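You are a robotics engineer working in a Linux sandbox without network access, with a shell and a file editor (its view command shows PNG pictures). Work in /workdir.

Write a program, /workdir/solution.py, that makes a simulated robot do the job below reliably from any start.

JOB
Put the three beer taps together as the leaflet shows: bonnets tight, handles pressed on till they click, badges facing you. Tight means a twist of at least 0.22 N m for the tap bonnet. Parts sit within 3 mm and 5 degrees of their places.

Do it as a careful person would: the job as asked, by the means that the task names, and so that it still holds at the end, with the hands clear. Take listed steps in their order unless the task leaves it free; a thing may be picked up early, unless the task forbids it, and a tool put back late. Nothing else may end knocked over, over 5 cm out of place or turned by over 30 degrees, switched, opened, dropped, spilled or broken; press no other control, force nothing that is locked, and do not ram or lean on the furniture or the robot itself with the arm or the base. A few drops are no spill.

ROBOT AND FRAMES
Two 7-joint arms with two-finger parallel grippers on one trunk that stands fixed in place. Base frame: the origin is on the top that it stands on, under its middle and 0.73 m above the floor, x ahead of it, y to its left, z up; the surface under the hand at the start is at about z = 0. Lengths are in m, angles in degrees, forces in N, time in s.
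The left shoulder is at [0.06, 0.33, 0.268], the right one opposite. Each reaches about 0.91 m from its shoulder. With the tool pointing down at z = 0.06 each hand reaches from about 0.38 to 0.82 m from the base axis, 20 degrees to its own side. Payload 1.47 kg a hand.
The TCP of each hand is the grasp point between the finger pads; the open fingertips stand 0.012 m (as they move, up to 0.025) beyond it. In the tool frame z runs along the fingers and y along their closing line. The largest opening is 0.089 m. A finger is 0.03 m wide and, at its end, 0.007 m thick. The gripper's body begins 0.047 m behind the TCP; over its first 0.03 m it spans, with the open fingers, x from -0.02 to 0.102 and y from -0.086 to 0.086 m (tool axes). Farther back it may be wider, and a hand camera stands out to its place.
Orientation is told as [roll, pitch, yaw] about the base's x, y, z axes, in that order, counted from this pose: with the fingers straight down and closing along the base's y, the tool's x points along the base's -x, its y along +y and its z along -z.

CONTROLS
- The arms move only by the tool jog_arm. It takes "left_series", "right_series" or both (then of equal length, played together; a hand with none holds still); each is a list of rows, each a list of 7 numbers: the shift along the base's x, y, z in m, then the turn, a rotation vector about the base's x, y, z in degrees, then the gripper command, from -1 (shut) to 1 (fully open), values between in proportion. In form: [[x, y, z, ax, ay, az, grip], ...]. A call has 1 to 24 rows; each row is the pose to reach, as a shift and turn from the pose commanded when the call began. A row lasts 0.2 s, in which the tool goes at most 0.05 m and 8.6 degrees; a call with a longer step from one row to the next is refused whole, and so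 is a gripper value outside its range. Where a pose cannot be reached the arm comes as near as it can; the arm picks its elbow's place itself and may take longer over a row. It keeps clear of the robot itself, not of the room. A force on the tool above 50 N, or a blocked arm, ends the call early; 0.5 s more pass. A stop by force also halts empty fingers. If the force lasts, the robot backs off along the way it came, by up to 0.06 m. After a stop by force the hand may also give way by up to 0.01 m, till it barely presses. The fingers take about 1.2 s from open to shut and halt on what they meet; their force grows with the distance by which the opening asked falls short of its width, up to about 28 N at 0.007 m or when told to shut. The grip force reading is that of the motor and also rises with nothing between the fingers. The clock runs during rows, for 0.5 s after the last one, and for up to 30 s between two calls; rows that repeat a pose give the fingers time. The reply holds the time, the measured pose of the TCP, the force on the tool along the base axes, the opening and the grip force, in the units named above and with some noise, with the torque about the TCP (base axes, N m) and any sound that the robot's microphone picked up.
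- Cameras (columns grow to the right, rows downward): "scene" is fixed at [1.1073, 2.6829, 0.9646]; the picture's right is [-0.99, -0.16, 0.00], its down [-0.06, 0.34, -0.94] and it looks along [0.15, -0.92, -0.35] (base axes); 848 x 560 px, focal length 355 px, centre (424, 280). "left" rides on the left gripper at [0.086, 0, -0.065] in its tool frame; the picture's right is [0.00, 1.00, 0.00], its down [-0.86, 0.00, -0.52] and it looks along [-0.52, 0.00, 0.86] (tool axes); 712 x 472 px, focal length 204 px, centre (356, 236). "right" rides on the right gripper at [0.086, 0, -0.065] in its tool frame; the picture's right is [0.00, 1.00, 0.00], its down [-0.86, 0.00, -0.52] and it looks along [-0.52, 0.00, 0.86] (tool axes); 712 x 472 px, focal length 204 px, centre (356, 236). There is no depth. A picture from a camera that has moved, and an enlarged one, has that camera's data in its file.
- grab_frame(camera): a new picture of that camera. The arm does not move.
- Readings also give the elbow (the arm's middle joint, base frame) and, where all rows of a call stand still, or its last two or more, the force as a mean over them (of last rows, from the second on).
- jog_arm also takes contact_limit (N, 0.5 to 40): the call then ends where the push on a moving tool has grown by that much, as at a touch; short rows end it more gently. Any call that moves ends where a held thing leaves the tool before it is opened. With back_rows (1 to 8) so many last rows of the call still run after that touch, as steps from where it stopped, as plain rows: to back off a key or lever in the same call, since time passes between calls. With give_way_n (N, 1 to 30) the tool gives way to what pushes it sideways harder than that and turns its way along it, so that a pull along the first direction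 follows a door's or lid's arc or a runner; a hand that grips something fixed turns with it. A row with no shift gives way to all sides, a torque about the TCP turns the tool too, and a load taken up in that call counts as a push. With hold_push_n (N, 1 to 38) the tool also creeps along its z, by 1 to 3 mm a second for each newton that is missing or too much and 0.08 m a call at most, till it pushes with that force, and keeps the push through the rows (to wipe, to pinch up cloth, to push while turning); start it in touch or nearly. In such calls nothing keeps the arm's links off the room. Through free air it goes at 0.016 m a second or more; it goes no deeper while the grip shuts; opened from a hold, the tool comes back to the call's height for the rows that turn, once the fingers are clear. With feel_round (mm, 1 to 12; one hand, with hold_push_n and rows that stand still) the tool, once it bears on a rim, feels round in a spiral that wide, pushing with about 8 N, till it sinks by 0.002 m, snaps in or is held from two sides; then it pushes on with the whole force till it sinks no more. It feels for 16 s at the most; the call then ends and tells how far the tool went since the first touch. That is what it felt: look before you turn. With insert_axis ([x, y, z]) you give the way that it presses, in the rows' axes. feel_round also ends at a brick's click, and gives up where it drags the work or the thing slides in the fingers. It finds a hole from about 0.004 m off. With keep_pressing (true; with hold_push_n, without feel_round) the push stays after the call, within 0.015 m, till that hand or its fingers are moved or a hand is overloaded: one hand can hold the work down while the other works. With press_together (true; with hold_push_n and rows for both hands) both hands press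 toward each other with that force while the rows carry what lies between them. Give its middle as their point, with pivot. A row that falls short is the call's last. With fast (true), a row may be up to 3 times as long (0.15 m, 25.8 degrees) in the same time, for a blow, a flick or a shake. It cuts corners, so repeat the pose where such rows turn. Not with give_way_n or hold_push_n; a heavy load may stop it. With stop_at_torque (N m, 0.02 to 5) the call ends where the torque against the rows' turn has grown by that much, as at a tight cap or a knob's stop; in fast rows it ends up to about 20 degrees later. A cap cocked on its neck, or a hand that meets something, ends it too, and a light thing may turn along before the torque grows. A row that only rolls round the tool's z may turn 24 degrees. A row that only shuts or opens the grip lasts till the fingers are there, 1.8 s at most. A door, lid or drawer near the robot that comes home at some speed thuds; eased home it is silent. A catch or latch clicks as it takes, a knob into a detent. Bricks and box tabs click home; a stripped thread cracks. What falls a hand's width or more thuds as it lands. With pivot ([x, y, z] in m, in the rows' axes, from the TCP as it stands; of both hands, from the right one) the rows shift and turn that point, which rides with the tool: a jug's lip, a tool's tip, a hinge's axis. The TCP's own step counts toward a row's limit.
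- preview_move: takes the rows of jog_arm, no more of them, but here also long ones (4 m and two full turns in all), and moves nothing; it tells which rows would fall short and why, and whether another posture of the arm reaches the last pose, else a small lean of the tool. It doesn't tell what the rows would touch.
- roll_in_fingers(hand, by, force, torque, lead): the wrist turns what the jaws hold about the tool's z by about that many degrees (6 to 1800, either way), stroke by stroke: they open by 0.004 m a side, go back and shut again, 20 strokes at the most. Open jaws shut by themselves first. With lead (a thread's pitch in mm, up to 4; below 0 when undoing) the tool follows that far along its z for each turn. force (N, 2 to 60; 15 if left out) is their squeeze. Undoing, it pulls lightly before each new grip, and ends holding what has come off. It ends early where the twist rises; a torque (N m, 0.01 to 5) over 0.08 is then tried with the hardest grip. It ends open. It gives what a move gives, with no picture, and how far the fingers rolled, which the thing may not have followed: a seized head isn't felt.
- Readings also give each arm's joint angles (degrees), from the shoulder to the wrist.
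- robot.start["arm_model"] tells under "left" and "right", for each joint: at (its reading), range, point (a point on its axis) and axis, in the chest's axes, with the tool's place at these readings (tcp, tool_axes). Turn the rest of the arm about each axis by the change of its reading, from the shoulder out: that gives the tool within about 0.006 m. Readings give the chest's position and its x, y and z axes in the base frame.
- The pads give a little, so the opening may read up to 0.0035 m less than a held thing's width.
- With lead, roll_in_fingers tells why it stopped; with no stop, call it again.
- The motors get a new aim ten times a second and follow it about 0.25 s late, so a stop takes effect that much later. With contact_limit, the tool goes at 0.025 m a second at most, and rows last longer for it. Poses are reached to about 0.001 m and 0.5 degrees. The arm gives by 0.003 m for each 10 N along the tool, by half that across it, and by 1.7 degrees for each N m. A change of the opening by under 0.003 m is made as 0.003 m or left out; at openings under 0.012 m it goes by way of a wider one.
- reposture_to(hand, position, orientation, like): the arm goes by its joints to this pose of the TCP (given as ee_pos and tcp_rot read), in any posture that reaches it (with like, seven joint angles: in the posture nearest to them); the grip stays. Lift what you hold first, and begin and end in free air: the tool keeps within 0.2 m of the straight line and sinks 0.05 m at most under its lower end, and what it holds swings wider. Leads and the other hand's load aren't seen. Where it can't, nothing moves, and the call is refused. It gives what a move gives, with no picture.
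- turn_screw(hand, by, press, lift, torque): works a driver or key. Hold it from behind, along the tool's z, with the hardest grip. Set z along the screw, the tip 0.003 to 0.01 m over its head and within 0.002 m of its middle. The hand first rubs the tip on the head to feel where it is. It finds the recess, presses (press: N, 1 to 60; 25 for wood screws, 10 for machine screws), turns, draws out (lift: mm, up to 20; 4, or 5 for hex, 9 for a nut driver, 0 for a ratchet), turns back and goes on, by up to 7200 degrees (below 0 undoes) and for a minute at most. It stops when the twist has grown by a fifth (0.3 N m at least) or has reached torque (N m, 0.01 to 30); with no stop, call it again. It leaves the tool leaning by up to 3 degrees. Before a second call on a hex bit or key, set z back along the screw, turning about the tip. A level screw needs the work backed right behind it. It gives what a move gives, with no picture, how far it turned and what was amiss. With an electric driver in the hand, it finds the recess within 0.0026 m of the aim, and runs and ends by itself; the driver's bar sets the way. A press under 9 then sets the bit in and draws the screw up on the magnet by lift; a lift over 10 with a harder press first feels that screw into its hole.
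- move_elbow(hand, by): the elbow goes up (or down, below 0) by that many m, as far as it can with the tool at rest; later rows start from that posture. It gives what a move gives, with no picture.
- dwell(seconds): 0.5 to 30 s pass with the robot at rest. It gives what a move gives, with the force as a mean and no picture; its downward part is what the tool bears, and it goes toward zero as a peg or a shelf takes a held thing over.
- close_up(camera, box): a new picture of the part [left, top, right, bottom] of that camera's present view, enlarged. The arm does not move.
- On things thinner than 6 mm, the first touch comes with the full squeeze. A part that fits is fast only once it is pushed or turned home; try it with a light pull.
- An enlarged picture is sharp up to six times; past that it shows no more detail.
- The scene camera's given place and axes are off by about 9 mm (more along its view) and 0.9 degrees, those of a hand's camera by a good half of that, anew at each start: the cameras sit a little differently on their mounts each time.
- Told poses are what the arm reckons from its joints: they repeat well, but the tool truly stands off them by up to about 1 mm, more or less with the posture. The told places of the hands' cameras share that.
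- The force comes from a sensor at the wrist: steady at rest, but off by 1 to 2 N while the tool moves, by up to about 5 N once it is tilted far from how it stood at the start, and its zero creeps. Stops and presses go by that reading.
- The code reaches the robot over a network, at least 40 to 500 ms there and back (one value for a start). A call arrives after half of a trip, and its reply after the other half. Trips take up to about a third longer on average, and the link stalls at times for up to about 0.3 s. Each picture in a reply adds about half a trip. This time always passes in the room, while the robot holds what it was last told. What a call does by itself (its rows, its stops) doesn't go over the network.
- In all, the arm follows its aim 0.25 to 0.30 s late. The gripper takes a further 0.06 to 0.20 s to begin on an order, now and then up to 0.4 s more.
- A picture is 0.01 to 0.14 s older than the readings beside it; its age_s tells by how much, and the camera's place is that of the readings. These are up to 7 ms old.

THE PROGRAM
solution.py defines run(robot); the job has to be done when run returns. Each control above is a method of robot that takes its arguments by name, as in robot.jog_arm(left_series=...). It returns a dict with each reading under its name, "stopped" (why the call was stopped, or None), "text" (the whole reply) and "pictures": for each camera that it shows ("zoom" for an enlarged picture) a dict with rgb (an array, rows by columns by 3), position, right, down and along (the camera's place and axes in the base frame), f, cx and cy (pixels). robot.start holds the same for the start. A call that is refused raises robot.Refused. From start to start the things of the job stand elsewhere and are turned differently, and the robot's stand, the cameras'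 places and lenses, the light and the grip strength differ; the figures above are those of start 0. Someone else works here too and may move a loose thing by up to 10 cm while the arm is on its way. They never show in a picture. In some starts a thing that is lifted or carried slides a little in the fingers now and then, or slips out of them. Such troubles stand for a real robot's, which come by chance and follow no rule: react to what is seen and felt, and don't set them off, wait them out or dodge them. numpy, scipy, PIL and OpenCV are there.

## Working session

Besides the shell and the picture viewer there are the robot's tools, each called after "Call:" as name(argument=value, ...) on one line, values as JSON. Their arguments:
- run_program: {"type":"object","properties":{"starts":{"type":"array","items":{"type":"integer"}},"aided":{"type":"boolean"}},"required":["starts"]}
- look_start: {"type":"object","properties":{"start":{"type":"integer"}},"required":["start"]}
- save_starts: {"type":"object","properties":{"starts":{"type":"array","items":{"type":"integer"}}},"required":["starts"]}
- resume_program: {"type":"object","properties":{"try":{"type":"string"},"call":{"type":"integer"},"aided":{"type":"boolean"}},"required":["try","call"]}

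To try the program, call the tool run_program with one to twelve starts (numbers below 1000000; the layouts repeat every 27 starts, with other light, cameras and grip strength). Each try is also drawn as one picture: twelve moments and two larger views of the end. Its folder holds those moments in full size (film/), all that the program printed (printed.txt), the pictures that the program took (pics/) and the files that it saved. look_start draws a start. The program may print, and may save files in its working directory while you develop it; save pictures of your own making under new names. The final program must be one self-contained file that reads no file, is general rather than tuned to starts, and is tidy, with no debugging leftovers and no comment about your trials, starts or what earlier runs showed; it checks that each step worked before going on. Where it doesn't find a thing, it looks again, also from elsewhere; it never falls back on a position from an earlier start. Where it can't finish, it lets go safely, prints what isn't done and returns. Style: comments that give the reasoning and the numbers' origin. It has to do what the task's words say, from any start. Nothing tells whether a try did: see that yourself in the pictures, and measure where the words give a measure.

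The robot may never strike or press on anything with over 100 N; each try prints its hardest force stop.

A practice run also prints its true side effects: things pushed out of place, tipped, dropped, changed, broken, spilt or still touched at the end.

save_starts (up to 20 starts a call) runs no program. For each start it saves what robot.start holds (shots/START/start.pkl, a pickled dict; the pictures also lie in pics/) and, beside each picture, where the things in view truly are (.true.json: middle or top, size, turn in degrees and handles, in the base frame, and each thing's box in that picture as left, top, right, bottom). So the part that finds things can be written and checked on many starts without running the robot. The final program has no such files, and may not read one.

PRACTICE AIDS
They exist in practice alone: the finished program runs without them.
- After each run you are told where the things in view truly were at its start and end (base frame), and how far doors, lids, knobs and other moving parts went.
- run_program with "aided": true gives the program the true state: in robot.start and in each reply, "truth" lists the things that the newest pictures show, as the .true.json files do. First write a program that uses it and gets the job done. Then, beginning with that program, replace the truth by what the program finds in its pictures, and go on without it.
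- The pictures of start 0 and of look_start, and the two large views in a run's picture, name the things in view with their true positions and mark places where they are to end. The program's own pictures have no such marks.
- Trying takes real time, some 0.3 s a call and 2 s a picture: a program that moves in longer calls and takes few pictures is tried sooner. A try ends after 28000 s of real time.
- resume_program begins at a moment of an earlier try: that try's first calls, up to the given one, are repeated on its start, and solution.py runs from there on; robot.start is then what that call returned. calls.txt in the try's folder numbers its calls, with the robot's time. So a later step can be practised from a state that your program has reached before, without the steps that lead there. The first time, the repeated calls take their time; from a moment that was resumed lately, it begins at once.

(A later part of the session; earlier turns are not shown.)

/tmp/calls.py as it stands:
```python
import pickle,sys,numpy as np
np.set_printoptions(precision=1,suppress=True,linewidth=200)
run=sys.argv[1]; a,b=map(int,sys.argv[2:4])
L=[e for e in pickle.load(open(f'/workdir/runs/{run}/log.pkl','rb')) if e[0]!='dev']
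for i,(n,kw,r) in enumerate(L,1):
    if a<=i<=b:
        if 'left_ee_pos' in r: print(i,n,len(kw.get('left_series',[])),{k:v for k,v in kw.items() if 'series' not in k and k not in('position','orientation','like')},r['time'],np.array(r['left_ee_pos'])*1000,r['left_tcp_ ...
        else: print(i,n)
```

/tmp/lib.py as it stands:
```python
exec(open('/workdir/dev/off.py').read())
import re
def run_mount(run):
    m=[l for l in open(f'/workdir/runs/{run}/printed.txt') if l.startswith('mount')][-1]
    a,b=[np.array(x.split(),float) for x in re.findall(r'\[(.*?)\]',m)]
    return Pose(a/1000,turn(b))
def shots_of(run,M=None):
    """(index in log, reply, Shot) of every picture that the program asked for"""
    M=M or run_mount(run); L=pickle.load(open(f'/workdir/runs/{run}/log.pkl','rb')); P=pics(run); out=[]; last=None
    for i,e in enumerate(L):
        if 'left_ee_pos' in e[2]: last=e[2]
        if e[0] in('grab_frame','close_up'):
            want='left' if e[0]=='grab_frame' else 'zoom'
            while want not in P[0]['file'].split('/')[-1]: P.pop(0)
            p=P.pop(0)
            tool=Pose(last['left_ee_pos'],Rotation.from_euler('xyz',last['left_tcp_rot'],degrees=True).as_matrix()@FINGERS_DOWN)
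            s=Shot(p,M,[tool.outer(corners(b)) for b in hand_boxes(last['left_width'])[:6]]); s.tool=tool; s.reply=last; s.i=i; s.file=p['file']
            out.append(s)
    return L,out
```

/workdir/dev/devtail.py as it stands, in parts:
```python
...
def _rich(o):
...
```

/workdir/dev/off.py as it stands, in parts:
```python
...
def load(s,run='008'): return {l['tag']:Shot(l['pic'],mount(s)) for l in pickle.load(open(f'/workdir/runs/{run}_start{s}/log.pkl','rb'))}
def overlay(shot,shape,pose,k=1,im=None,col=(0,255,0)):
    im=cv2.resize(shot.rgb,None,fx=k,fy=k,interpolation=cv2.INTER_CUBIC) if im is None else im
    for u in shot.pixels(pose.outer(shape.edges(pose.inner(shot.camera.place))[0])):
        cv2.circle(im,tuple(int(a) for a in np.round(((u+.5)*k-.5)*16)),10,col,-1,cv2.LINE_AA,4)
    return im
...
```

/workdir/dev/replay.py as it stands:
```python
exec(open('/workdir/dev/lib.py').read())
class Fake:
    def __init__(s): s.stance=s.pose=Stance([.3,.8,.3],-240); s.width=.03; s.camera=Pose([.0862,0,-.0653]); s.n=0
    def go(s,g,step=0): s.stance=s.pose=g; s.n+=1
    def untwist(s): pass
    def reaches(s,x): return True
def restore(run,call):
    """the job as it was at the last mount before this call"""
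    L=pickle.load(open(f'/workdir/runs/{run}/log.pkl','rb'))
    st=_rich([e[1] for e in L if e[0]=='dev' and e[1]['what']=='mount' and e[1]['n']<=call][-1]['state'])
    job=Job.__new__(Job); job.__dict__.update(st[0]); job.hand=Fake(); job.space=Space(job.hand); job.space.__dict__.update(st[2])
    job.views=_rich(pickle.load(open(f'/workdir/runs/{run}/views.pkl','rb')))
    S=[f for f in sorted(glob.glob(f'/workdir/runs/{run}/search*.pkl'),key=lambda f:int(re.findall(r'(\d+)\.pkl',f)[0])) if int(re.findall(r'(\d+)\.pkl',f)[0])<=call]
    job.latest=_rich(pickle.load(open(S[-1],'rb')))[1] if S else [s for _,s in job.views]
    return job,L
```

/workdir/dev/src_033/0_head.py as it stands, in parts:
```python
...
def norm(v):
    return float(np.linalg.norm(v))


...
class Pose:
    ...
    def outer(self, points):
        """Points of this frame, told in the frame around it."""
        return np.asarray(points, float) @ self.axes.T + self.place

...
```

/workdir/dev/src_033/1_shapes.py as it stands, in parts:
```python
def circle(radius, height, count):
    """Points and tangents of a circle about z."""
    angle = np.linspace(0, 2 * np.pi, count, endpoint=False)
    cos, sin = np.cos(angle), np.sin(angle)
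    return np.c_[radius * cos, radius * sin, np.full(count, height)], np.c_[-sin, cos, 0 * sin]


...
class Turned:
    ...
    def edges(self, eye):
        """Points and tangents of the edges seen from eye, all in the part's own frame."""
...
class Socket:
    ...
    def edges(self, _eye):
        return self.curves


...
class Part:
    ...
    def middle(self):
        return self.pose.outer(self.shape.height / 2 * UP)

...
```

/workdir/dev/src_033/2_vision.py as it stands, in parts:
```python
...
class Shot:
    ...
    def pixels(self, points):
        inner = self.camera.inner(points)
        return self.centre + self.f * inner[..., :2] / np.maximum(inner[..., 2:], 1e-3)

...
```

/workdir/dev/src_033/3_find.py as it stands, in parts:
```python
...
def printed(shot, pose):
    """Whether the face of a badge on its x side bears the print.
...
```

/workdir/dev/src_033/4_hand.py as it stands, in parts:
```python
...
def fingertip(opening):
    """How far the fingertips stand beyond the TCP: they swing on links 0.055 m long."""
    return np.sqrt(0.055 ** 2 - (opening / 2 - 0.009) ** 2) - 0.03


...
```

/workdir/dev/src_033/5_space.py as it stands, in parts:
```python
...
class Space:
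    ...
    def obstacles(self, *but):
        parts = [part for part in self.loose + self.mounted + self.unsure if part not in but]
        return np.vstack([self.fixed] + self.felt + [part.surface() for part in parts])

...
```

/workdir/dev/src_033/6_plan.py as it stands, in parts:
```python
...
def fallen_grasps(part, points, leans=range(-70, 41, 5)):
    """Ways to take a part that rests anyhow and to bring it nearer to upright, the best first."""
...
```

Call:
run_program(starts=[28,39,31,29,7,71,19,41], aided=true)

```text
start 28: the program ran to its end; ended at 1457 s after 767 calls; force stops 0; side effects: none; picture: runs/033_start28/film.png
truly, at the start (base frame, m): tap piston middle [0.221, 0.345, 0.047], turned 82.0 degrees; red seal middle [0.286, 0.336, 0.013], turned 82.0 degrees; brass collar middle [0.291, 0.834, 0.014], turned 92.0 degrees; teal badge middle [0.357, 0.728, 0.048], turned 90.0 degrees; tap piston middle [0.229, 0.399, 0.047], turned 82.0 degrees; red seal middle [0.293, 0.39, 0.013], turned 82.0 degrees; brass collar middle [0.289, 0.889, 0.014], turned 92.0 degrees; orange badge middle [0.357, 0.548, 0.048], turned 90.0 degrees; tap piston middle [0.237, 0.454, 0.047], turned 82.0 degrees; red seal middle [0.301, 0.445, 0.013], turned 82.0 degrees; brass collar middle [0.287, 0.944, 0.014], turned 92.0 degrees; purple badge middle [0.357, 0.638, 0.048], turned 90.0 degrees; tap bonnet middle [0.346, 0.322, 0.019], turned 82.0 degrees; teal tap handle middle [0.223, 0.886, 0.049], turned 92.0 degrees; tap bonnet middle [0.355, 0.382, 0.019], turned 82.0 degrees; orange tap handle middle [0.221, 0.941, 0.049], turned 92.0 degrees
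truly, at the end (base frame, m): tap piston middle [0.26, 0.73, 0.114], turned 92.0 degrees; teal badge middle [0.19, 0.55, 0.14], turned 90.0 degrees; orange badge middle [0.19, 0.639, 0.14], turned 90.0 degrees; red seal middle [0.327, 0.591, 0.009], turned 103.0 degrees; purple badge middle [0.357, 0.638, 0.048], turned 90.0 degrees; tap bonnet middle [0.346, 0.322, 0.019], turned 82.0 degrees; teal tap handle middle [0.26, 0.55, 0.172], turned 33.0 degrees; tap bonnet middle [0.26, 0.64, 0.108], turned 48.0 degrees; orange tap handle middle [0.261, 0.64, 0.172], turned 32.0 degrees; tap bonnet middle [0.26, 0.55, 0.107], turned 45.0 degrees; purple tap handle middle [0.225, 0.831, 0.049], turned 92.0 degrees; leaflet middle [0.049, 0.679, 0.133], turned 83.0 degrees; teal t-shirt middle [0.295, -0.132, 0.026], its own corners (two of the hem, then the upper outer ends) [[0.35, -0.109, 0.006], [0.325, -0.156, 0.002], [0.286, -0.098, 0.001], [0.297, -0.278, 0.007]], the middle of its top edge [0.256, -0.17, 0.002], 21% lying open; badge rest middle [0.357, 0.638, 0.01], turned 90.0 degrees; handle board middle [0.256, 0.887, 0.009], turned 92.0 degrees; regatta trophy middle [-0.15, 0.842, 0.429], turned 90.0 degrees
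 0 0.60
   print 60 54.0
last look badge [-0.17  0.04  0.  ] 0.54
grip badge yaw -90 lean 0 0.0081 0.008 25.3 [-0.2  0.8 -0.6] [-45.4, 16.0, -8.1, 121.1, 3.2, 42.8, 34.8]
     truth-minus-belief [-0.42 -0.2  -3.72] tilt 1
down badge depth 11.7 of 16.6 [-0.2 -0.1  0.9]
seated at [-0.15  0.6   4.67] [-1.9 -1.6 20.2] 2
check badge [-0.47  0.19  0.72] tilt 0.4 0.53
   print 60 48.0
===== badge middle 1370.0
located badge orange [358.04 548.96   8.54] moved [0.67 0.17 0.76] tilt 8 0.63
   print 60 65.0
last look badge [0.29 0.33 0.  ] 0.47
grip badge yaw -90 lean 0 0.0081 0.008 28.0 [-0.2  1.  -0.6] [-32.7, -5.4, -3.6, 147.9, -0.8, 37.6, 54.2]
     truth-minus-belief [-0.43 -2.44 -0.34] tilt 1
down badge depth 0.7 of 16.3 [ 0.   0.8 -0.2]
seated at [0.47 2.53 1.34] [-1.4 -1.5  6.4] 2
check badge [ 0.16 -0.03  0.89] tilt 0.2 0.59
   print 60 62.0
Not done: seal of the right tap, bonnet of the right tap, collar of the right tap, handle of the right tap, badge of the right tap
real time 1917

start 39: the program ran to its end; ended at 1558 s after 981 calls; force stops 0; side effects: none; picture: runs/033_start39/film.png
truly, at the start (base frame, m): tap piston middle [0.285, 0.331, 0.047], turned 101.0 degrees; red seal middle [0.349, 0.344, 0.013], turned 101.0 degrees; brass collar middle [0.348, 0.821, 0.014], turned 85.0 degrees; teal badge middle [0.352, 0.726, 0.048], turned 107.0 degrees; tap piston middle [0.275, 0.385, 0.047], turned 101.0 degrees; red seal middle [0.338, 0.397, 0.013], turned 101.0 degrees; brass collar middle [0.353, 0.876, 0.014], turned 85.0 degrees; orange badge middle [0.403, 0.554, 0.048], turned 107.0 degrees; tap piston middle [0.264, 0.439, 0.047], turned 101.0 degrees; red seal middle [0.328, 0.451, 0.013], turned 101.0 degrees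; brass collar middle [0.357, 0.93, 0.014], turned 85.0 degrees; purple badge middle [0.377, 0.64, 0.048], turned 107.0 degrees; tap bonnet middle [0.411, 0.35, 0.019], turned 101.0 degrees; teal tap handle middle [0.287, 0.881, 0.049], turned 85.0 degrees; tap bonnet middle [0.399, 0.41, 0.019], turned 101.0 degrees; orange tap handle middle [0.292, 0.936, 0.049], turned 85.0 degrees
truly, at the end (base frame, m): brass collar middle [0.26, 0.73, 0.124], turned 72.0 degrees; teal badge middle [0.19, 0.551, 0.14], turned 90.0 degrees; tap piston middle [0.26, 0.73, 0.114], turned 102.0 degrees; brass collar middle [0.261, 0.64, 0.124], turned 69.0 degrees; orange badge middle [0.19, 0.64, 0.14], turned 90.0 degrees; purple badge middle [0.19, 0.731, 0.14], turned 90.0 degrees; tap bonnet middle [0.26, 0.64, 0.107], turned 145.0 degrees; teal tap handle middle [0.261, 0.55, 0.172], turned 32.0 degrees; tap bonnet middle [0.26, 0.73, 0.107], turned 107.0 degrees; orange tap handle middle [0.261, 0.64, 0.172], turned 31.0 degrees; purple tap handle middle [0.26, 0.73, 0.172], turned 122.0 degrees; leaflet middle [0.056, 0.685, 0.133], turned 92.0 degrees; regatta trophy middle [-0.15, 0.842, 0.429], turned 90.0 degrees; handle board middle [0.319, 0.878, 0.009], turned 85.0 degrees; teal t-shirt middle [0.295, -0.132, 0.026], its own corners (two of the hem, then the upper outer ends) [[0.35, -0.109, 0.006], [0.325, -0.156, 0.002], [0.286, -0.098, 0.001], [0.297, -0.278, 0.007]], the middle of its top edge [0.256, -0.17, 0.002], 21% lying open; badge rest middle [0.377, 0.64, 0.01], turned 106.0 degrees
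0 45.5
===== badge middle 1430.6
located badge orange [402.74 552.8    8.59] moved [ 0.03  0.17 -0.71] tilt 0 0.63
   print 60 67.0
last look badge [-0.    0.21  0.  ] 0.69
grip badge yaw -73 lean 0 0.008 0.008 27.3 [ 0.9  0.5 -0.3] [-39.2, 1.3, 6.3, 140.3, -0.4, 38.3, 74.2]
     truth-minus-belief [0.28 0.29 0.11] tilt 0
down badge depth 16.7 of 16.6 [0.3 0.  0.7]
seated at [-0.17 -0.02 -0.07] [-0.6 -2.   6.3] 3
check badge [-0.07 -0.27 -0.27] tilt 0.1 0.64
   print 60 51.0
===== badge right 1493.7
located badge purple [375.75 639.47   8.99] moved [-1.47  0.81 -0.2 ] tilt 7 0.48
   print 60 58.0
last look badge [-0.2  0.1  0. ] 0.79
grip badge yaw -73 lean 0 0.008 0.008 8.3 [ 1.2  0.8 -0.6] [-37.7, 6.8, -6.8, 133.1, 1.5, 40.5, 61.1]
     truth-minus-belief [ 0.12  1.1  -0.79] tilt 1
down badge depth 15.5 of 16.4 [-0.2 -0.6  0.8]
seated at [ 0.13 -0.01  0.94] [-0.9 -2.3  6.2] 3
check badge [1.   0.36 0.56] tilt 0.2 0.62
   print 60 58.0
All three taps are put together.
real time 2102

start 31: the program ran to its end; ended at 1570 s after 999 calls; force stops 0; side effects: none; picture: runs/033_start31/film.png
truly, at the start (base frame, m): tap piston middle [0.231, 0.307, 0.047], turned 70.0 degrees; red seal middle [0.292, 0.285, 0.013], turned 70.0 degrees; teal badge middle [0.371, 0.702, 0.048], turned 82.0 degrees; tap piston middle [0.249, 0.359, 0.047], turned 70.0 degrees; red seal middle [0.31, 0.337, 0.013], turned 70.0 degrees; brass collar middle [0.391, 0.903, 0.014], turned 96.0 degrees; orange badge middle [0.348, 0.523, 0.048], turned 82.0 degrees; tap piston middle [0.268, 0.411, 0.047], turned 70.0 degrees; red seal middle [0.329, 0.389, 0.013], turned 70.0 degrees; purple badge middle [0.36, 0.612, 0.048], turned 82.0 degrees; tap bonnet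 middle [0.348, 0.259, 0.019], turned 70.0 degrees; teal tap handle middle [0.325, 0.895, 0.049], turned 96.0 degrees; tap bonnet middle [0.369, 0.316, 0.019], turned 70.0 degrees; orange tap handle middle [0.319, 0.95, 0.049], turned 96.0 degrees; tap bonnet middle [0.389, 0.373, 0.019], turned 70.0 degrees; purple tap handle middle [0.332, 0.841, 0.049], turned 96.0 degrees
truly, at the end (base frame, m): tap piston middle [0.26, 0.73, 0.114], turned 94.0 degrees; brass collar middle [0.261, 0.73, 0.124], turned 70.0 degrees; teal badge middle [0.19, 0.551, 0.14], turned 90.0 degrees; tap piston middle [0.26, 0.64, 0.114], turned 61.0 degrees; brass collar middle [0.261, 0.641, 0.124], turned 68.0 degrees; orange badge middle [0.19, 0.64, 0.14], turned 90.0 degrees; red seal middle [0.26, 0.55, 0.11], turned 75.0 degrees; brass collar middle [0.26, 0.55, 0.124], turned 48.0 degrees; purple badge middle [0.19, 0.73, 0.14], turned 90.0 degrees; teal tap handle middle [0.261, 0.55, 0.172], turned 32.0 degrees; orange tap handle middle [0.261, 0.64, 0.172], turned 44.0 degrees; purple tap handle middle [0.261, 0.73, 0.172], turned 50.0 degrees; leaflet middle [0.025, 0.634, 0.133], turned 88.0 degrees; regatta trophy middle [-0.15, 0.842, 0.429], turned 90.0 degrees; badge rest middle [0.36, 0.612, 0.01], turned 82.0 degrees; teal t-shirt middle [0.295, -0.132, 0.026], its own corners (two of the hem, then the upper outer ends) [[0.35, -0.109, 0.006], [0.325, -0.156, 0.002], [0.286, -0.098, 0.001], [0.297, -0.278, 0.007]], the middle of its top edge [0.256, -0.17, 0.002], 21% lying open
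dge middle 1438.8
located badge orange [347.68 522.2    9.65] moved [ 0.3   0.31 -0.31] tilt 0 0.60
   print 60 58.5
last look badge [ 0.04 -0.02  0.  ] 0.70
grip badge yaw -98 lean 0 0.0079 0.008 26.4 [-0.3 -0.2  1.3] [-24.4, -10.4, -9.4, 152.6, -2.8, 37.7, 51.3]
     truth-minus-belief [-0.28  1.33 -2.65] tilt 0
down badge depth 14.7 of 16.6 [ 0.  -0.4  1.4]
seated at [ 0.07 -0.17  1.85] [-1.9 -4.  22.1] 3
check badge [-0.53  0.27  0.82] tilt 0.2 0.71
   print 60 52.0
===== badge right 1507.9
located badge purple [359.71 611.03   8.92] moved [ 0.41  0.02 -1.05] tilt 0 0.72
   print 60 53.5
last look badge [-0.02 -0.19  0.  ] 0.73
grip badge yaw -98 lean 0 0.0079 0.008 27.3 [-1.   0.2  1. ] [-33.4, 1.6, -9.7, 139.8, 0.2, 38.7, 39.1]
     truth-minus-belief [-0.56  0.84 -1.52] tilt 1
down badge depth 16.1 of 17.0 [ 0.3 -0.7  2.8]
seated at [-0.02  0.53  0.89] [-0.6 -2.8  9.1] 3
check badge [0.43 0.4  1.24] tilt 0.1 0.74
   print 60 58.0
All three taps are put together.
real time 2080

start 29: the program ran to its end; ended at 1392 s after 975 calls; force stops 0; side effects: none; picture: runs/033_start29/film.png
truly, at the start (base frame, m): tap piston middle [0.211, 0.348, 0.047], turned 70.0 degrees; red seal middle [0.273, 0.326, 0.013], turned 70.0 degrees; brass collar middle [0.336, 0.854, 0.014], turned 98.0 degrees; teal badge middle [0.426, 0.74, 0.048], turned 88.0 degrees; tap piston middle [0.23, 0.4, 0.047], turned 70.0 degrees; red seal middle [0.291, 0.378, 0.013], turned 70.0 degrees; brass collar middle [0.328, 0.908, 0.014], turned 98.0 degrees; orange badge middle [0.42, 0.56, 0.048], turned 88.0 degrees; tap piston middle [0.248, 0.451, 0.047], turned 70.0 degrees; red seal middle [0.31, 0.429, 0.013], turned 70.0 degrees; brass collar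 middle [0.32, 0.963, 0.014], turned 98.0 degrees; purple badge middle [0.423, 0.65, 0.048], turned 88.0 degrees; tap bonnet middle [0.329, 0.3, 0.019], turned 70.0 degrees; teal tap handle middle [0.263, 0.899, 0.049], turned 98.0 degrees; tap bonnet middle [0.35, 0.357, 0.019], turned 70.0 degrees; orange tap handle middle [0.255, 0.953, 0.049], turned 98.0 degrees
truly, at the end (base frame, m): brass collar middle [0.26, 0.731, 0.124], turned 67.0 degrees; teal badge middle [0.19, 0.549, 0.14], turned 90.0 degrees; brass collar middle [0.261, 0.641, 0.124], turned 64.0 degrees; orange badge middle [0.19, 0.64, 0.14], turned 90.0 degrees; brass collar middle [0.261, 0.551, 0.124], turned 46.0 degrees; purple badge middle [0.19, 0.73, 0.14], turned 90.0 degrees; teal tap handle middle [0.261, 0.551, 0.172], turned 43.0 degrees; orange tap handle middle [0.261, 0.641, 0.172], turned 41.0 degrees; purple tap handle middle [0.26, 0.73, 0.172], turned 46.0 degrees; leaflet middle [0.036, 0.651, 0.133], turned 87.0 degrees; regatta trophy middle [-0.15, 0.842, 0.429], turned 90.0 degrees; handle board middle [0.296, 0.902, 0.009], turned 99.0 degrees; teal t-shirt middle [0.295, -0.132, 0.026], its own corners (two of the hem, then the upper outer ends) [[0.35, -0.109, 0.006], [0.325, -0.156, 0.002], [0.286, -0.098, 0.001], [0.297, -0.278, 0.007]], the middle of its top edge [0.256, -0.17, 0.002], 21% lying open; badge rest middle [0.423, 0.65, 0.01], turned 88.0 degrees
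.5
===== badge middle 1274.2
located badge orange [420.39 560.19   7.46] moved [-0.1  -0.86 -0.71] tilt 0 0.70
   print 60 43.0
last look badge [-0.04 -0.01  0.  ] 0.85
grip badge yaw -92 lean 0 0.0081 0.008 27.3 [-0.2  0.1  0. ] [-25.2, 4.6, -7.3, 136.2, 0.6, 39.3, 55.2]
     truth-minus-belief [ 0.72 -0.47  0.94] tilt 0
down badge depth 16.6 of 16.4 [-0.2 -0.3  0.4]
seated at [ 0.83  0.21 -0.15] [-1.  -2.3  5.8] 3
check badge [0.68 0.62 1.  ] tilt 0.2 0.66
   print 60 50.0
===== badge right 1327.8
located badge purple [423.24 650.63   8.32] moved [-0.07 -0.45  0.01] tilt 0 0.67
   print 60 48.0
last look badge [ 0.08 -0.35  0.  ] 0.67
grip badge yaw -92 lean 0 0.0081 0.008 27.6 [0.2 0.  0. ] [-40.0, 13.6, -1.4, 123.9, 0.6, 42.6, 46.4]
     truth-minus-belief [-0.32 -0.47 -1.82] tilt 0
down badge depth 14.3 of 16.4 [0.2 0.3 0.9]
seated at [0.3  0.19 2.15] [-1.  -0.5 20.8] 3
check badge [ 0.45 -0.45 -0.14] tilt 0.5 0.72
   print 60 59.0
All three taps are put together.
real time 1876

start 7: the program ran to its end; ended at 1942 s after 1199 calls; force stops 0; side effects: font badge cider on the floor; picture: runs/033_start7/film.png
truly, at the start (base frame, m): tap piston middle [0.206, 0.297, 0.047], turned 87.0 degrees; red seal middle [0.271, 0.294, 0.013], turned 87.0 degrees; brass collar middle [0.415, 0.868, 0.014], turned 94.0 degrees; teal badge middle [0.365, 0.716, 0.048], turned 92.0 degrees; tap piston middle [0.209, 0.352, 0.047], turned 87.0 degrees; red seal middle [0.274, 0.349, 0.013], turned 87.0 degrees; brass collar middle [0.411, 0.922, 0.014], turned 94.0 degrees; orange badge middle [0.371, 0.536, 0.048], turned 92.0 degrees; tap piston middle [0.212, 0.407, 0.047], turned 87.0 degrees; red seal middle [0.277, 0.404, 0.013],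 turned 87.0 degrees; purple badge middle [0.368, 0.626, 0.048], turned 92.0 degrees; tap bonnet middle [0.333, 0.286, 0.019], turned 87.0 degrees; teal tap handle middle [0.345, 0.918, 0.049], turned 94.0 degrees; tap bonnet middle [0.336, 0.346, 0.019], turned 87.0 degrees; orange tap handle middle [0.341, 0.972, 0.049], turned 94.0 degrees; tap bonnet middle [0.339, 0.406, 0.019], turned 87.0 degrees
truly, at the end (base frame, m): brass collar middle [0.261, 0.731, 0.124], turned -143.0 degrees; teal badge middle [0.19, 0.55, 0.14], turned 90.0 degrees; brass collar middle [0.261, 0.64, 0.124], turned 65.0 degrees; orange badge middle [0.19, 0.64, 0.14], turned 90.0 degrees; brass collar middle [0.26, 0.551, 0.124], turned 63.0 degrees; purple badge middle [0.8, 0.592, -0.726], turned -162.0 degrees; tap bonnet middle [0.26, 0.64, 0.108], turned 123.0 degrees; teal tap handle middle [0.261, 0.551, 0.172], turned 45.0 degrees; tap bonnet middle [0.26, 0.73, 0.107], turned 98.0 degrees; orange tap handle middle [0.261, 0.641, 0.172], turned 43.0 degrees; tap bonnet middle [0.26, 0.55, 0.108], turned 45.0 degrees; purple tap handle middle [0.261, 0.731, 0.172], turned 48.0 degrees; piston board middle [0.274, 0.349, 0.009], turned 87.0 degrees; teal t-shirt middle [0.295, -0.132, 0.026], its own corners (two of the hem, then the upper outer ends) [[0.35, -0.109, 0.006], [0.325, -0.156, 0.002], [0.286, -0.098, 0.001], [0.297, -0.278, 0.007]], the middle of its top edge [0.256, -0.17, 0.002], 21% lying open
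14', 92, 177), ('0.69', '0.14', 92, 177), ('0.68', '0.14', 92, 177)]
identify badge [314. 298.  14.] [326.54 293.9    3.81] tilt 92 head 177 support 0.15 colour 0.00 4
   spot [352. 932.  14.] 16.5
   fallen [('0.65', '0.14', 89, -58), ('0.57', '0.12', 87, -46), ('0.56', '0.12', 87, -51), ('0.55', '0.12', 92, 68)]
   fallen [('0.75', '0.16', 84, 66), ('0.65', '0.14', 89, -58), ('0.65', '0.14', 89, -58), ('0.57', '0.12', 87, -46)]
identify badge [352. 932.  14.] [336.7  938.15   9.64] tilt 84 head 66 support 0.16 colour 0.00 3
   spot [356. 338.  14.] 14.9
   fallen [('0.88', '0.18', 0, 90), ('0.83', '0.17', 3, 114), ('0.71', '0.14', 4, 81), ('0.67', '0.14', 90, 87)]
   fallen [('0.88', '0.18', 0, 90), ('0.83', '0.17', 3, 114), ('0.71', '0.14', 4, 81), ('0.67', '0.14', 90, 87)]
identify badge [356. 338.  14.] [371.77 345.97  38.33] tilt 1 head 91 support 0.18 colour 0.00 4
stock 0 []
stock 0 []
stock 0 []
stock 0 []
stock 0 []
stock 0 []
Not done: badge of the right tap
real time 2643

start 71: the program ran to its end; ended at 1256 s after 943 calls; force stops 0; side effects: none; picture: runs/033_start71/film.png
truly, at the start (base frame, m): tap piston middle [0.264, 0.294, 0.047], turned 121.0 degrees; red seal middle [0.319, 0.327, 0.013], turned 121.0 degrees; teal badge middle [0.422, 0.774, 0.048], turned 92.0 degrees; tap piston middle [0.235, 0.341, 0.047], turned 121.0 degrees; red seal middle [0.291, 0.375, 0.013], turned 121.0 degrees; orange badge middle [0.428, 0.594, 0.048], turned 92.0 degrees; tap piston middle [0.207, 0.388, 0.047], turned 121.0 degrees; red seal middle [0.263, 0.422, 0.013], turned 121.0 degrees; brass collar middle [0.281, 0.956, 0.014], turned 112.0 degrees; purple badge middle [0.425, 0.684, 0.048], turned 92.0 degrees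; tap bonnet middle [0.375, 0.355, 0.019], turned 121.0 degrees; teal tap handle middle [0.241, 0.88, 0.049], turned 112.0 degrees; tap bonnet middle [0.344, 0.407, 0.019], turned 121.0 degrees; orange tap handle middle [0.22, 0.931, 0.049], turned 112.0 degrees; tap bonnet middle [0.313, 0.458, 0.019], turned 121.0 degrees; purple tap handle middle [0.262, 0.829, 0.049], turned 112.0 degrees
truly, at the end (base frame, m): red seal middle [0.261, 0.55, 0.11], turned 45.0 degrees; brass collar middle [0.261, 0.731, 0.124], turned 64.0 degrees; teal badge middle [0.19, 0.55, 0.14], turned 90.0 degrees; tap piston middle [0.26, 0.641, 0.113], turned 132.0 degrees; brass collar middle [0.261, 0.64, 0.124], turned 75.0 degrees; orange badge middle [0.19, 0.64, 0.14], turned 90.0 degrees; tap piston middle [0.261, 0.73, 0.114], turned 110.0 degrees; brass collar middle [0.261, 0.55, 0.124], turned 57.0 degrees; purple badge middle [0.19, 0.729, 0.14], turned 90.0 degrees; teal tap handle middle [0.262, 0.55, 0.172], turned 40.0 degrees; orange tap handle middle [0.261, 0.641, 0.172], turned 52.0 degrees; purple tap handle middle [0.261, 0.73, 0.172], turned 59.0 degrees; leaflet middle [0.046, 0.725, 0.133], turned 88.0 degrees; teal t-shirt middle [0.295, -0.132, 0.026], its own corners (two of the hem, then the upper outer ends) [[0.35, -0.109, 0.006], [0.325, -0.156, 0.002], [0.286, -0.098, 0.001], [0.297, -0.278, 0.007]], the middle of its top edge [0.256, -0.17, 0.002], 21% lying open; handle board middle [0.271, 0.892, 0.009], turned 112.0 degrees; regatta trophy middle [-0.15, 0.842, 0.429], turned 90.0 degrees
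4 593.73   8.95] moved [-0.24  0.25  0.17] tilt 0 0.58
   print 60 61.5
last look badge [-0.07  0.22  0.  ] 0.68
grip badge yaw -88 lean 0 0.0081 0.008 28.1 [-0.7 -0.9  0.3] [-27.5, 8.6, -8.2, 130.8, 2.1, 40.9, 54.8]
     truth-minus-belief [ 0.42 -0.24 -5.45] tilt 0
down badge depth 10.7 of 16.5 [ 0.  -0.1  0.6]
seated at [0.37 0.7  5.74] [-1.3 -3.3 20.4] 3
check badge [-0.18  0.11  0.47] tilt 0.3 0.69
   print 60 69.0
===== badge right 1193.6
located badge purple [424.65 683.39   7.98] moved [-0.11  0.04 -0.29] tilt 0 0.76
   print 60 56.0
last look badge [-0.01 -0.11  0.  ] 0.66
grip badge yaw -88 lean 0 0.0081 0.008 27.8 [-0.3 -0.8 -0.2] [-48.1, 17.4, 4.2, 118.6, -1.8, 44.0, 49.2]
     truth-minus-belief [0.04 1.4  0.42] tilt 0
down badge depth 1.1 of 16.6 [-0.6  0.   1.3]
FELT [  1.13  -3.67 -17.09] [-0.2  0.1  0.8] False
seated at [ 1.03 -2.17 -0.63] [-1.   0.4  4.8] 3
check badge [ 0.49 -0.49  0.3 ] tilt 0.1 0.62
   print 60 75.5
All three taps are put together.
real time 1710

start 19: the program ran to its end; ended at 1462 s after 998 calls; force stops 0; side effects: none; picture: runs/033_start19/film.png
truly, at the start (base frame, m): tap piston middle [0.213, 0.31, 0.047], turned 87.0 degrees; red seal middle [0.278, 0.306, 0.013], turned 87.0 degrees; brass collar middle [0.333, 0.825, 0.014], turned 86.0 degrees; teal badge middle [0.373, 0.718, 0.048], turned 97.0 degrees; tap piston middle [0.216, 0.364, 0.047], turned 87.0 degrees; red seal middle [0.281, 0.361, 0.013], turned 87.0 degrees; brass collar middle [0.336, 0.88, 0.014], turned 86.0 degrees; orange badge middle [0.396, 0.539, 0.048], turned 97.0 degrees; tap piston middle [0.219, 0.419, 0.047], turned 87.0 degrees; red seal middle [0.284, 0.416, 0.013], turned 87.0 degrees; brass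 collar middle [0.34, 0.935, 0.014], turned 86.0 degrees; purple badge middle [0.384, 0.629, 0.048], turned 97.0 degrees; tap bonnet middle [0.339, 0.297, 0.019], turned 87.0 degrees; teal tap handle middle [0.271, 0.885, 0.049], turned 86.0 degrees; tap bonnet middle [0.343, 0.357, 0.019], turned 87.0 degrees; orange tap handle middle [0.274, 0.939, 0.049], turned 86.0 degrees
truly, at the end (base frame, m): tap piston middle [0.26, 0.729, 0.114], turned 108.0 degrees; brass collar middle [0.261, 0.73, 0.124], turned 71.0 degrees; teal badge middle [0.19, 0.55, 0.14], turned 90.0 degrees; tap piston middle [0.26, 0.639, 0.114], turned 89.0 degrees; red seal middle [0.26, 0.64, 0.11], turned -84.0 degrees; brass collar middle [0.26, 0.64, 0.124], turned 68.0 degrees; orange badge middle [0.19, 0.64, 0.14], turned 90.0 degrees; brass collar middle [0.261, 0.55, 0.124], turned 50.0 degrees; purple badge middle [0.191, 0.731, 0.14], turned 90.0 degrees; teal tap handle middle [0.261, 0.551, 0.172], turned 32.0 degrees; orange tap handle middle [0.26, 0.639, 0.172], turned 30.0 degrees; purple tap handle middle [0.26, 0.729, 0.172], turned 33.0 degrees; leaflet middle [0.039, 0.629, 0.133], turned 94.0 degrees; teal t-shirt middle [0.295, -0.132, 0.026], its own corners (two of the hem, then the upper outer ends) [[0.35, -0.109, 0.006], [0.325, -0.156, 0.002], [0.286, -0.098, 0.001], [0.297, -0.278, 0.007]], the middle of its top edge [0.256, -0.17, 0.002], 21% lying open; handle board middle [0.303, 0.882, 0.009], turned 86.0 degrees; regatta trophy middle [-0.15, 0.842, 0.429], turned 90.0 degrees
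.85   9.23] moved [ 0.16 -0.04 -0.22] tilt 0 0.56
   print 60 50.5
last look badge [ 0.07 -0.03  0.  ] 0.69
grip badge yaw -83 lean 0 0.0081 0.008 28.4 [-0.2 -0.5  2.4] [-36.3, -1.0, 4.3, 142.6, 0.0, 38.6, 64.9]
     truth-minus-belief [-0.5  -0.91 -1.43] tilt 0
down badge depth 15.6 of 16.2 [-0.2  0.5  0.2]
seated at [ 0.63 -0.08  0.6 ] [-1.2 -1.4  6. ] 3
check badge [ 0.09  0.23 -0.13] tilt 0.2 0.79
   print 60 48.5
===== badge right 1390.0
located badge purple [383.93 628.9    8.47] moved [-0.06 -0.02 -1.03] tilt 0 0.66
   print 60 43.0
last look badge [ 0.18 -0.19  0.  ] 0.71
grip badge yaw -83 lean 0 0.0081 0.008 28.0 [-0.5  0.2  0.5] [-36.5, 6.7, -6.2, 133.4, 0.9, 40.2, 53.7]
     truth-minus-belief [-0.28  0.58  0.13] tilt 0
down badge depth 0.9 of 16.3 [-0.1  0.   0.9]
FELT [  0.76  -1.72 -16.85] [-0.2 -0.1  1. ] False
seated at [ 0.96 -1.32 -0.58] [-0.5 -1.2  5.9] 3
check badge [ 0.73  0.53 -0.01] tilt 0.2 0.81
   print 60 45.5
All three taps are put together.
real time 1974

start 41: the program ran to its end; ended at 1325 s after 981 calls; force stops 0; side effects: none; picture: runs/033_start41/film.png
truly, at the start (base frame, m): tap piston middle [0.216, 0.271, 0.047], turned 111.0 degrees; red seal middle [0.277, 0.294, 0.013], turned 111.0 degrees; brass collar middle [0.28, 0.864, 0.014], turned 87.0 degrees; teal badge middle [0.38, 0.784, 0.048], turned 95.0 degrees; tap piston middle [0.197, 0.322, 0.047], turned 111.0 degrees; red seal middle [0.257, 0.345, 0.013], turned 111.0 degrees; brass collar middle [0.283, 0.919, 0.014], turned 87.0 degrees; orange badge middle [0.396, 0.605, 0.048], turned 95.0 degrees; tap piston middle [0.177, 0.373, 0.047], turned 111.0 degrees; red seal middle [0.238, 0.397, 0.013], turned 111.0 degrees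; brass collar middle [0.286, 0.974, 0.014], turned 87.0 degrees; purple badge middle [0.388, 0.695, 0.048], turned 95.0 degrees; tap bonnet middle [0.337, 0.311, 0.019], turned 111.0 degrees; teal tap handle middle [0.217, 0.923, 0.049], turned 87.0 degrees; tap bonnet middle [0.315, 0.367, 0.019], turned 111.0 degrees; orange tap handle middle [0.221, 0.978, 0.049], turned 87.0 degrees
truly, at the end (base frame, m): brass collar middle [0.261, 0.73, 0.124], turned 66.0 degrees; teal badge middle [0.19, 0.549, 0.14], turned 90.0 degrees; brass collar middle [0.26, 0.64, 0.124], turned 63.0 degrees; orange badge middle [0.19, 0.64, 0.14], turned 90.0 degrees; tap piston middle [0.26, 0.73, 0.114], turned 106.0 degrees; purple badge middle [0.19, 0.731, 0.14], turned 90.0 degrees; tap bonnet middle [0.26, 0.64, 0.108], turned 121.0 degrees; orange tap handle middle [0.26, 0.64, 0.172], turned 26.0 degrees; tap bonnet middle [0.26, 0.73, 0.107], turned 93.0 degrees; purple tap handle middle [0.261, 0.731, 0.172], turned -118.0 degrees; leaflet middle [0.016, 0.64, 0.133], turned 90.0 degrees; regatta trophy middle [-0.15, 0.842, 0.429], turned 90.0 degrees; badge rest middle [0.388, 0.695, 0.01], turned 95.0 degrees; handle board middle [0.25, 0.921, 0.009], turned 87.0 degrees; teal t-shirt middle [0.295, -0.132, 0.026], its own corners (two of the hem, then the upper outer ends) [[0.35, -0.109, 0.006], [0.325, -0.156, 0.002], [0.286, -0.098, 0.001], [0.297, -0.278, 0.007]], the middle of its top edge [0.256, -0.17, 0.002], 21% lying open
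===== badge middle 1224.6
located badge orange [395.61 604.5    8.61] moved [-0.15 -0.06 -0.29] tilt 0 0.70
   print 60 60.0
last look badge [-0.15 -0.3   0.  ] 0.76
grip badge yaw -85 lean 0 0.0079 0.008 28.0 [-0.3  0.3  0. ] [-30.5, 5.5, -8.6, 135.0, 0.8, 39.6, 55.1]
     truth-minus-belief [-0.68 -0.43 -0.31] tilt 1
down badge depth 15.9 of 16.2 [0.2 0.2 1. ]
seated at [0.3  0.05 0.33] [-0.9 -2.2  6.8] 3
check badge [ 0.36 -0.22 -0.01] tilt 0.3 0.71
   print 60 65.5
===== badge right 1274.8
located badge purple [387.83 693.91   8.22] moved [-0.09 -0.2  -0.73] tilt 0 0.67
   print 60 58.0
last look badge [-0.06 -0.05  0.  ] 0.76
grip badge yaw -85 lean 0 0.0079 0.008 27.8 [-0.1  0.3 -0.1] [-41.1, 14.5, -7.1, 122.8, 2.7, 42.8, 45.3]
     truth-minus-belief [-0.4   0.58 -0.62] tilt 0
down badge depth 16.1 of 16.1 [0.  0.1 1.3]
seated at [-0.39  0.17  0.01] [-0.6 -1.4  6.4] 3
check badge [-0.67  0.6   0.41] tilt 0.2 0.68
   print 60 62.5
All three taps are put together.
real time 1806
```

```bash
cd /workdir; cat > /tmp/odd.sh <<'E'
grep -v "fallen \[" runs/$1/printed.txt | cut -c1-170 | grep -v -E "^(located|last look|grip|held|     truth|down|   flipped|   print|mount|tap|colours|=====|seated|check|twist|stock 18|real|   spot|  *$)" | head -${2:-30}
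E
for s in 28 7 39 31 29 71 19 41; do echo == $s; bash /tmp/odd.sh 033_start$s 26; done
```

```text
== 28
RELEASE seal 0.3096647316151396 0.5921788421513131 0.03
seal of the left tap: released for practice
     at [310.3 591.6  56.5] 0.0339 call 157
identify seal [328. 592.  14.] [327.9  591.58   7.69] tilt 27 head -177 support 0.78 colour 0.98 4
turn over seal tilt 27 yaw -177 lean 10 -> 35 0 0.0218 [ 7.81  0.36 44.32] to [382.51 827.2   30.82] -197.7235949731376
touch [0.   0.   0.01] [-0.6 -0.5  1. ]
seal of the left tap: the fingers met something on their way to the seal
     at [327.3 591.7  76.6] 0.0336 call 208
identify seal [327.9  591.58   7.69] [327.99 591.65   8.14] tilt 27 head -178 support 0.81 colour 1.00 4
A seal lies where the fingers cannot get at it.
turn over seal tilt 27 yaw -178 lean 10 -> 35 0 0.0218 [ 7.81  0.22 44.32] to [382.52 827.2   30.8 ] -197.7235949731376
touch [0.   0.   0.01] [0.2 0.3 0.7]
seal of the middle tap: the fingers met something on their way to the seal
     at [326.6 591.8  77.5] 0.0328 call 281
identify seal [327.99 591.65   8.14] [327.92 591.49   8.01] tilt 28 head -180 support 0.80 colour 1.00 4
A seal lies where the fingers cannot get at it.
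turn over seal tilt 28 yaw -180 lean 10 -> 35 0 0.0218 [ 7.81  0.02 44.32] to [381.94 827.38  30.09] -197.7235949731376
touch [ 0.   -0.    0.01] [0.  0.2 1.4]
seal of the right tap: the fingers met something on their way to the seal
     at [327.3 591.4  76. ] 0.0328 call 332
identify seal [327.92 591.49   8.01] [327.84 591.44   8.06] tilt 27 head 180 support 0.77 colour 1.00 4
A seal lies where the fingers cannot get at it.
Not done: seal of the right tap, bonnet of the right tap, collar of the right tap, handle of the right tap, badge of the right tap
== 7
RELEASE collar 0.32201226293364515 0.6078223589294462 0.02
collar of the right tap: released for practice
     at [322.  607.7  47.3] 0.0316 call 622
identify collar [322. 606.  14.] [322.63 605.86   6.55] tilt 1 head -72 support 0.75 colour 0.15 4
identify collar [192. 302.  14.] [204.74 294.99  11.23] tilt 40 head -92 support 0.39 colour 0.49 3
identify collar [194. 358.  14.] [210.02 350.31  11.98] tilt 51 head -53 support 0.41 colour 0.40 4
identify collar [360. 410.  14.] [364.66 416.56  10.33] tilt 72 head -5 support 0.25 colour 0.00 4
identify collar [344. 326.  14.] [360.77 319.09  11.54] tilt 81 head -3 support 0.24 colour 0.01 4
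identify collar [310. 294.  14.] [289.2  273.85   6.79] tilt 42 head -92 support 0.20 colour 0.11 4
identify collar [198. 408.  14.] [213.19 408.03  11.59] tilt 53 head 17 support 0.44 colour 0.40 4
stock 7 [('col', 322, 605, 1, 0), ('bad', 364, 716, 8, 0), ('bad', 369, 536, 8, 0), ('bad', 366, 626, 8, 0)]
turn over collar tilt 0 yaw -170 lean 0 -> 0 0 0.019933333333333334 [-0. -0. 45.] to [412.01 449.75  31.49] -176.3721368235449
collar of the right tap: the collar is no longer where it was
     at [318.5 605.1  77.5] 0.0319 call 740
identify collar [322.45 605.74   7.18] [322.68 605.99   6.57] tilt 1 head -5 support 0.66 colour 0.20 4
turn over collar tilt 1 yaw 5 lean -15 -> -14 0 0.019933333333333334 [11.6   1.01 43.47] to [419.06 448.48  30.02] -206.3721368235449
set down 4.277987334563794 [-0.3  0.2  0.4] [-0.5, 4.9, -16.4, 153.1, 42.9, 15.9, -83.9]
identify collar [416.53 450.07   6.43] [416.1  449.99   6.73] tilt 0 head -116 support 0.97 colour 0.36 4
   HEARD ['heard: thud']
badge of the right tap: the part left the fingers
     at [373.3 685.8 273.3] 0.0 call 1024
   HEARD ['heard: thud, thud']
identify badge [408. 910.  14.] [409.87 880.9    5.16] tilt 90 head 94 support 0.16 colour 0.00 3
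identify badge [358. 398.  14.] [346.06 390.26   5.19] tilt 91 head 115 support 0.12 colour 0.00 4
identify badge [420. 976.  14.] [414.9  996.09  30.57] tilt 126 head 99 support 0.21 colour 0.00 4
identify badge [356. 972.  14.] [339.63 960.56   4.49] tilt 91 head -85 support 0.13 colour 0.00 4
== 39
RELEASE handle 0.312605715946321 0.6003985054554747 0.049999999999999996
handle of the right tap: released for practice
     at [312.4 601.  118.1] 0.0365 call 731
identify handle [404. 592.  14.] [389.49 597.32  24.2 ] tilt 74 head -7 support 0.43 colour 0.54 4
identify handle [364. 602.  14.] [389.04 598.42  30.93] tilt 86 head -8 support 0.72 colour 0.52 3
turn over handle tilt 86 yaw -188 lean 30 -> -55 0 0.023901904761904763 [22.27 -3.21 38.97] to [339.88 529.97  91.  ] -97.54942176826324
set down 4.801823505627328 [-0.3 -0.2  0.5] [-23.9, -8.1, 13.3, 163.5, -89.2, 49.8, 150.1]
identify handle [342.15 546.4   41.76] [339.56 545.95  41.65] tilt 0 head 69 support 0.78 colour 0.75 4
All three taps are put together.
== 31
RELEASE seal 0.32231504528565136 0.5809333146290295 0.02
seal of the left tap: released for practice
     at [322.8 581.2  46.8] 0.0329 call 184
identify seal [324. 582.  14.] [327.63 579.85  10.99] tilt 34 head 173 support 0.93 colour 1.00 3
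turn over seal tilt 34 yaw -187 lean 5 -> 35 0 0.0218 [ 3.89 -0.49 44.83] to [420.79 478.37  29.65] -172.5394159985033
set down 4.152018301716899 [-0.1  0.1  0.4] [-26.8, 30.4, 8.9, 111.4, -10.8, 73.6, -3.8]
identify seal [417.94 478.07   5.66] [417.03 477.47   5.8 ] tilt 0 head 125 support 0.93 colour 1.00 4
   ELBOW [-0.135, 0.2769, 0.4861] [0.2403, 0.4804, 0.2252] [-19.3, -52.5, -16.3, 156.5, -13.5, 75.1, -25.9]
All three taps are put together.
== 29
RELEASE piston 0.3244335313038409 0.6211016554376784 0.02
piston of the left tap: released for practice
     at [325.3 621.   87.4] 0.0204 call 57
identify piston [384. 596.  14.] [370.12 576.27   7.76] tilt 90 head -129 support 0.74 colour 1.00 4
turn over piston tilt 90 yaw -129 lean 0 -> 0 1 0.009000000000000001 [-0. -0. 45.] to [349.56 601.44  27.76] -87.1470886892136
set down 2.641786318229533 [-0.2  0.1  0.5] [-50.9, 9.9, 7.4, 144.3, -3.1, 25.9, 52.2]
identify piston [347.37 646.25   7.03] [349.98 646.53   8.11] tilt 91 head -87 support 0.70 colour 1.00 4
turn over piston tilt 91 yaw -267 lean 35 -> -55 0 0.009000000000000001 [  1.34 -25.78  36.86] to [338.39 646.96  43.6 ] -84.06847307508019
   ELBOW [0.113, 0.06, 0.3821] [0.3373, 0.5867, 0.2288] [-90.6, -69.9, 73.9, 158.6, 24.9, 32.5, 54.0]
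   ELBOW [0.2429, 0.166, 0.4361] [0.3381, 0.6473, 0.0783] [-125.9, -53.9, 96.9, 155.6, -39.0, 0.1, 118.1]
   ELBOW [0.268, 0.1651, 0.403] [0.3386, 0.6477, 0.0447] [-130.5, -60.1, 104.2, 154.1, -36.1, -4.3, 121.8]
set down 5.098663932593624 [-0.1  0.2  0.5] [-130.5, -60.1, 104.2, 154.1, -36.1, -4.3, 121.8]
   ELBOW [0.268, 0.1651, 0.403] [0.3386, 0.6477, 0.0447] [-130.5, -60.1, 104.2, 154.1, -36.1, -4.3, 121.9]
   ELBOW [0.2678, 0.1639, 0.4009] [0.3386, 0.648, 0.0449] [-130.4, -60.4, 104.3, 154.1, -35.9, -4.4, 122.1]
   ELBOW [0.2109, 0.1441, 0.4448] [0.3423, 0.6068, 0.0729] [-116.4, -51.6, 97.6, 158.0, -34.9, 6.7, 119.5]
   ELBOW [0.1841, 0.1461, 0.4659] [0.3426, 0.607, 0.1033] [-110.3, -47.6, 89.5, 158.9, -35.4, 11.1, 114.7]
   ELBOW [0.111, 0.326, 0.561] [0.3295, 0.6466, 0.1247] [-107.7, -8.2, 64.2, 141.8, -15.0, 38.2, 86.7]
identify piston [336.26 670.76  39.48] [335.78 674.46  38.27] tilt 0 head -138 support 0.68 colour 1.00 4
All three taps are put together.
== 71
RELEASE seal 0.3063364548263066 0.6977084948125628 0.03
seal of the left tap: released for practice
     at [306.  697.8  56.6] 0.0335 call 186
identify seal [330. 698.  14.] [329.29 698.19   4.8 ] tilt 2 head 29 support 0.85 colour 0.97 4
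FELT [  1.13  -3.67 -17.09] [-0.2  0.1  0.8] False
All three taps are put together.
== 19
FELT [ 1.12  0.53 -8.26] [ 1.1 -5.5  9.3] True
RELEASE seal 0.30541380513658145 0.6120186963868111 0.03
seal of the middle tap: released for practice
     at [306.3 612.   56.8] 0.0341 call 232
identify seal [350. 604.  14.] [349.59 603.27   5.44] tilt 1 head -85 support 0.78 colour 0.51 4
turn over seal tilt 1 yaw 5 lean 0 -> 0 0 0.0218 [-0. -0. 45.] to [427.42 817.43  27.47] -141.71680307495137
set down 5.232820188534222 [-0.1  0.3  0.8] [-54.2, 41.2, 1.5, 92.2, -1.2, 46.8, -14.1]
identify seal [418.   809.65   5.26] [417.6  810.     5.24] tilt 0 head -72 support 0.97 colour 1.00 4
FELT [  0.76  -1.72 -16.85] [-0.2 -0.1  1. ] False
All three taps are put together.
== 41
RELEASE handle 0.3054257196540107 0.5865981674492229 0.07999999999999999
handle of the right tap: released for practice
     at [305.4 586.6 148.2] 0.0364 call 755
identify handle [362. 532.  14.] [351.91 539.64  11.79] tilt 87 head -28 support 0.88 colour 0.99 3
turn over handle tilt 87 yaw -208 lean 35 -> -52 0 0.023901904761904763 [ 22.7  -12.29  36.86] to [370.29 434.68  74.73] -114.01079906389955
set down 4.965308924047673 [-0.3  0.2  1.2] [-14.9, -8.8, 20.1, 165.4, -88.7, 45.2, 150.7]
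identify handle [378.26 452.86  42.37] [378.49 452.4   41.55] tilt 0 head -82 support 0.91 colour 0.43 4
All three taps are put together.
```

```bash
cd /workdir; python3 /tmp/calls.py 033_start28 200 209 | cut -c1-140; cat > /tmp/t5.py <<'E'
exec(open('/workdir/dev/replay.py').read())
job,L=restore('033_start28',210)
sp=job.space
sh,spot,part,near=_rich(pickle.load(open(sorted(glob.glob('/workdir/runs/033_start28/identify*.pkl'))[0],'rb')))
print(near, part.middle(), sp.felt)
sp.felt=[]; sp.unsure=[]; sp.loose.append(part)
E_=sp.edges[np.linalg.norm(sp.edges-part.middle(),axis=1)<.05]
known=sp.obstacles(part); B=[p for p in sp.loose if p.kind=='badge']
for name,pts in (('edges',np.vstack([known,sp.edges])),('plain',known),('nob edges',np.vstack([sp.obstacles(part,*B),sp.edges]))):
    print(name,[(round(w.grasp.yaw),w.grasp.lean,(w.grasp.outer([0,0,fingertip(.0218)])*1000).round(),w.pinch.on_faces) for w in fallen_grasps(part,pts)])
ims=[]
for s in sh:
    im=overlay(s,part.shape,part.pose)
    for u in s.pixels(E_): cv2.circle(im,tuple(int(a) for a in u),2,(0,0,255),-1)
    ims.append(cv2.resize(im,None,fx=.7,fy=.7))
cv2.imwrite('/tmp/v.png',np.vstack([np.hstack(ims[:2]),np.hstack(ims[2:])])[...,::-1])
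E
python3 /tmp/t5.py
```

```text
200 jog_arm 0 {} 379.8 [318.8 600.7 150.3] [-0.2, 5.0, 134.4] [-0.5, -0.1, -0.3] 0.0884 None []
201 preview_move
202 preview_move
203 jog_arm 2 {} 390.4 [319.8 600.8 151.3] [-0.3, 5.0, 134.4] [-0.6, 0.1, -0.3] 0.0336 None []
204 jog_arm 8 {} 393.1 [327.3 591.2 106.6] [0.0, -9.8, -177.4] [-0.3, 0.2, 0.2] 0.0336 None []
205 jog_arm 2 {} 394.6 [327.6 591.8  76.5] [0.0, -10.2, -177.4] [-0.3, 0.3, 0.1] 0.0336 None []
206 close_up
207 jog_arm 3 {'contact_limit': 4} 398.1 [321.9 591.5  45.4] [-0.1, -10.1, -177.4] [-0.5, 0.1, 0.9] 0.0336 stopped in row 2 (left hand): the
208 jog_arm 5 {} 400.1 [327.3 591.7  76.6] [0.0, -10.2, -177.5] [-0.4, 0.5, 0.0] 0.0336 None []
209 grab_frame
[{'name': 'red seal', 'centre': [0.327, 0.591, 0.009], 'size': [0.022, 0.022, 0.009], 'yaw': 104.0, 'tilt': 151, 'foot_top_z': [-0.001, 0.02]}] [0.328 0.592 0.008] []
edges []
plain [(-177, 10.0, array([315., 591.,   8.]), False), (-177, 10.0, array([315., 591.,   7.]), False), (-177, 10.0, array([316., 591.,   7.]), False), (-177, 5.0, array([316., 591.,   7.]), False), (-177, 5.0, array([315., 591.,   7.]), False), (-177, 10.0, array([316., 591.,   8.]), False)]
nob edges []
```

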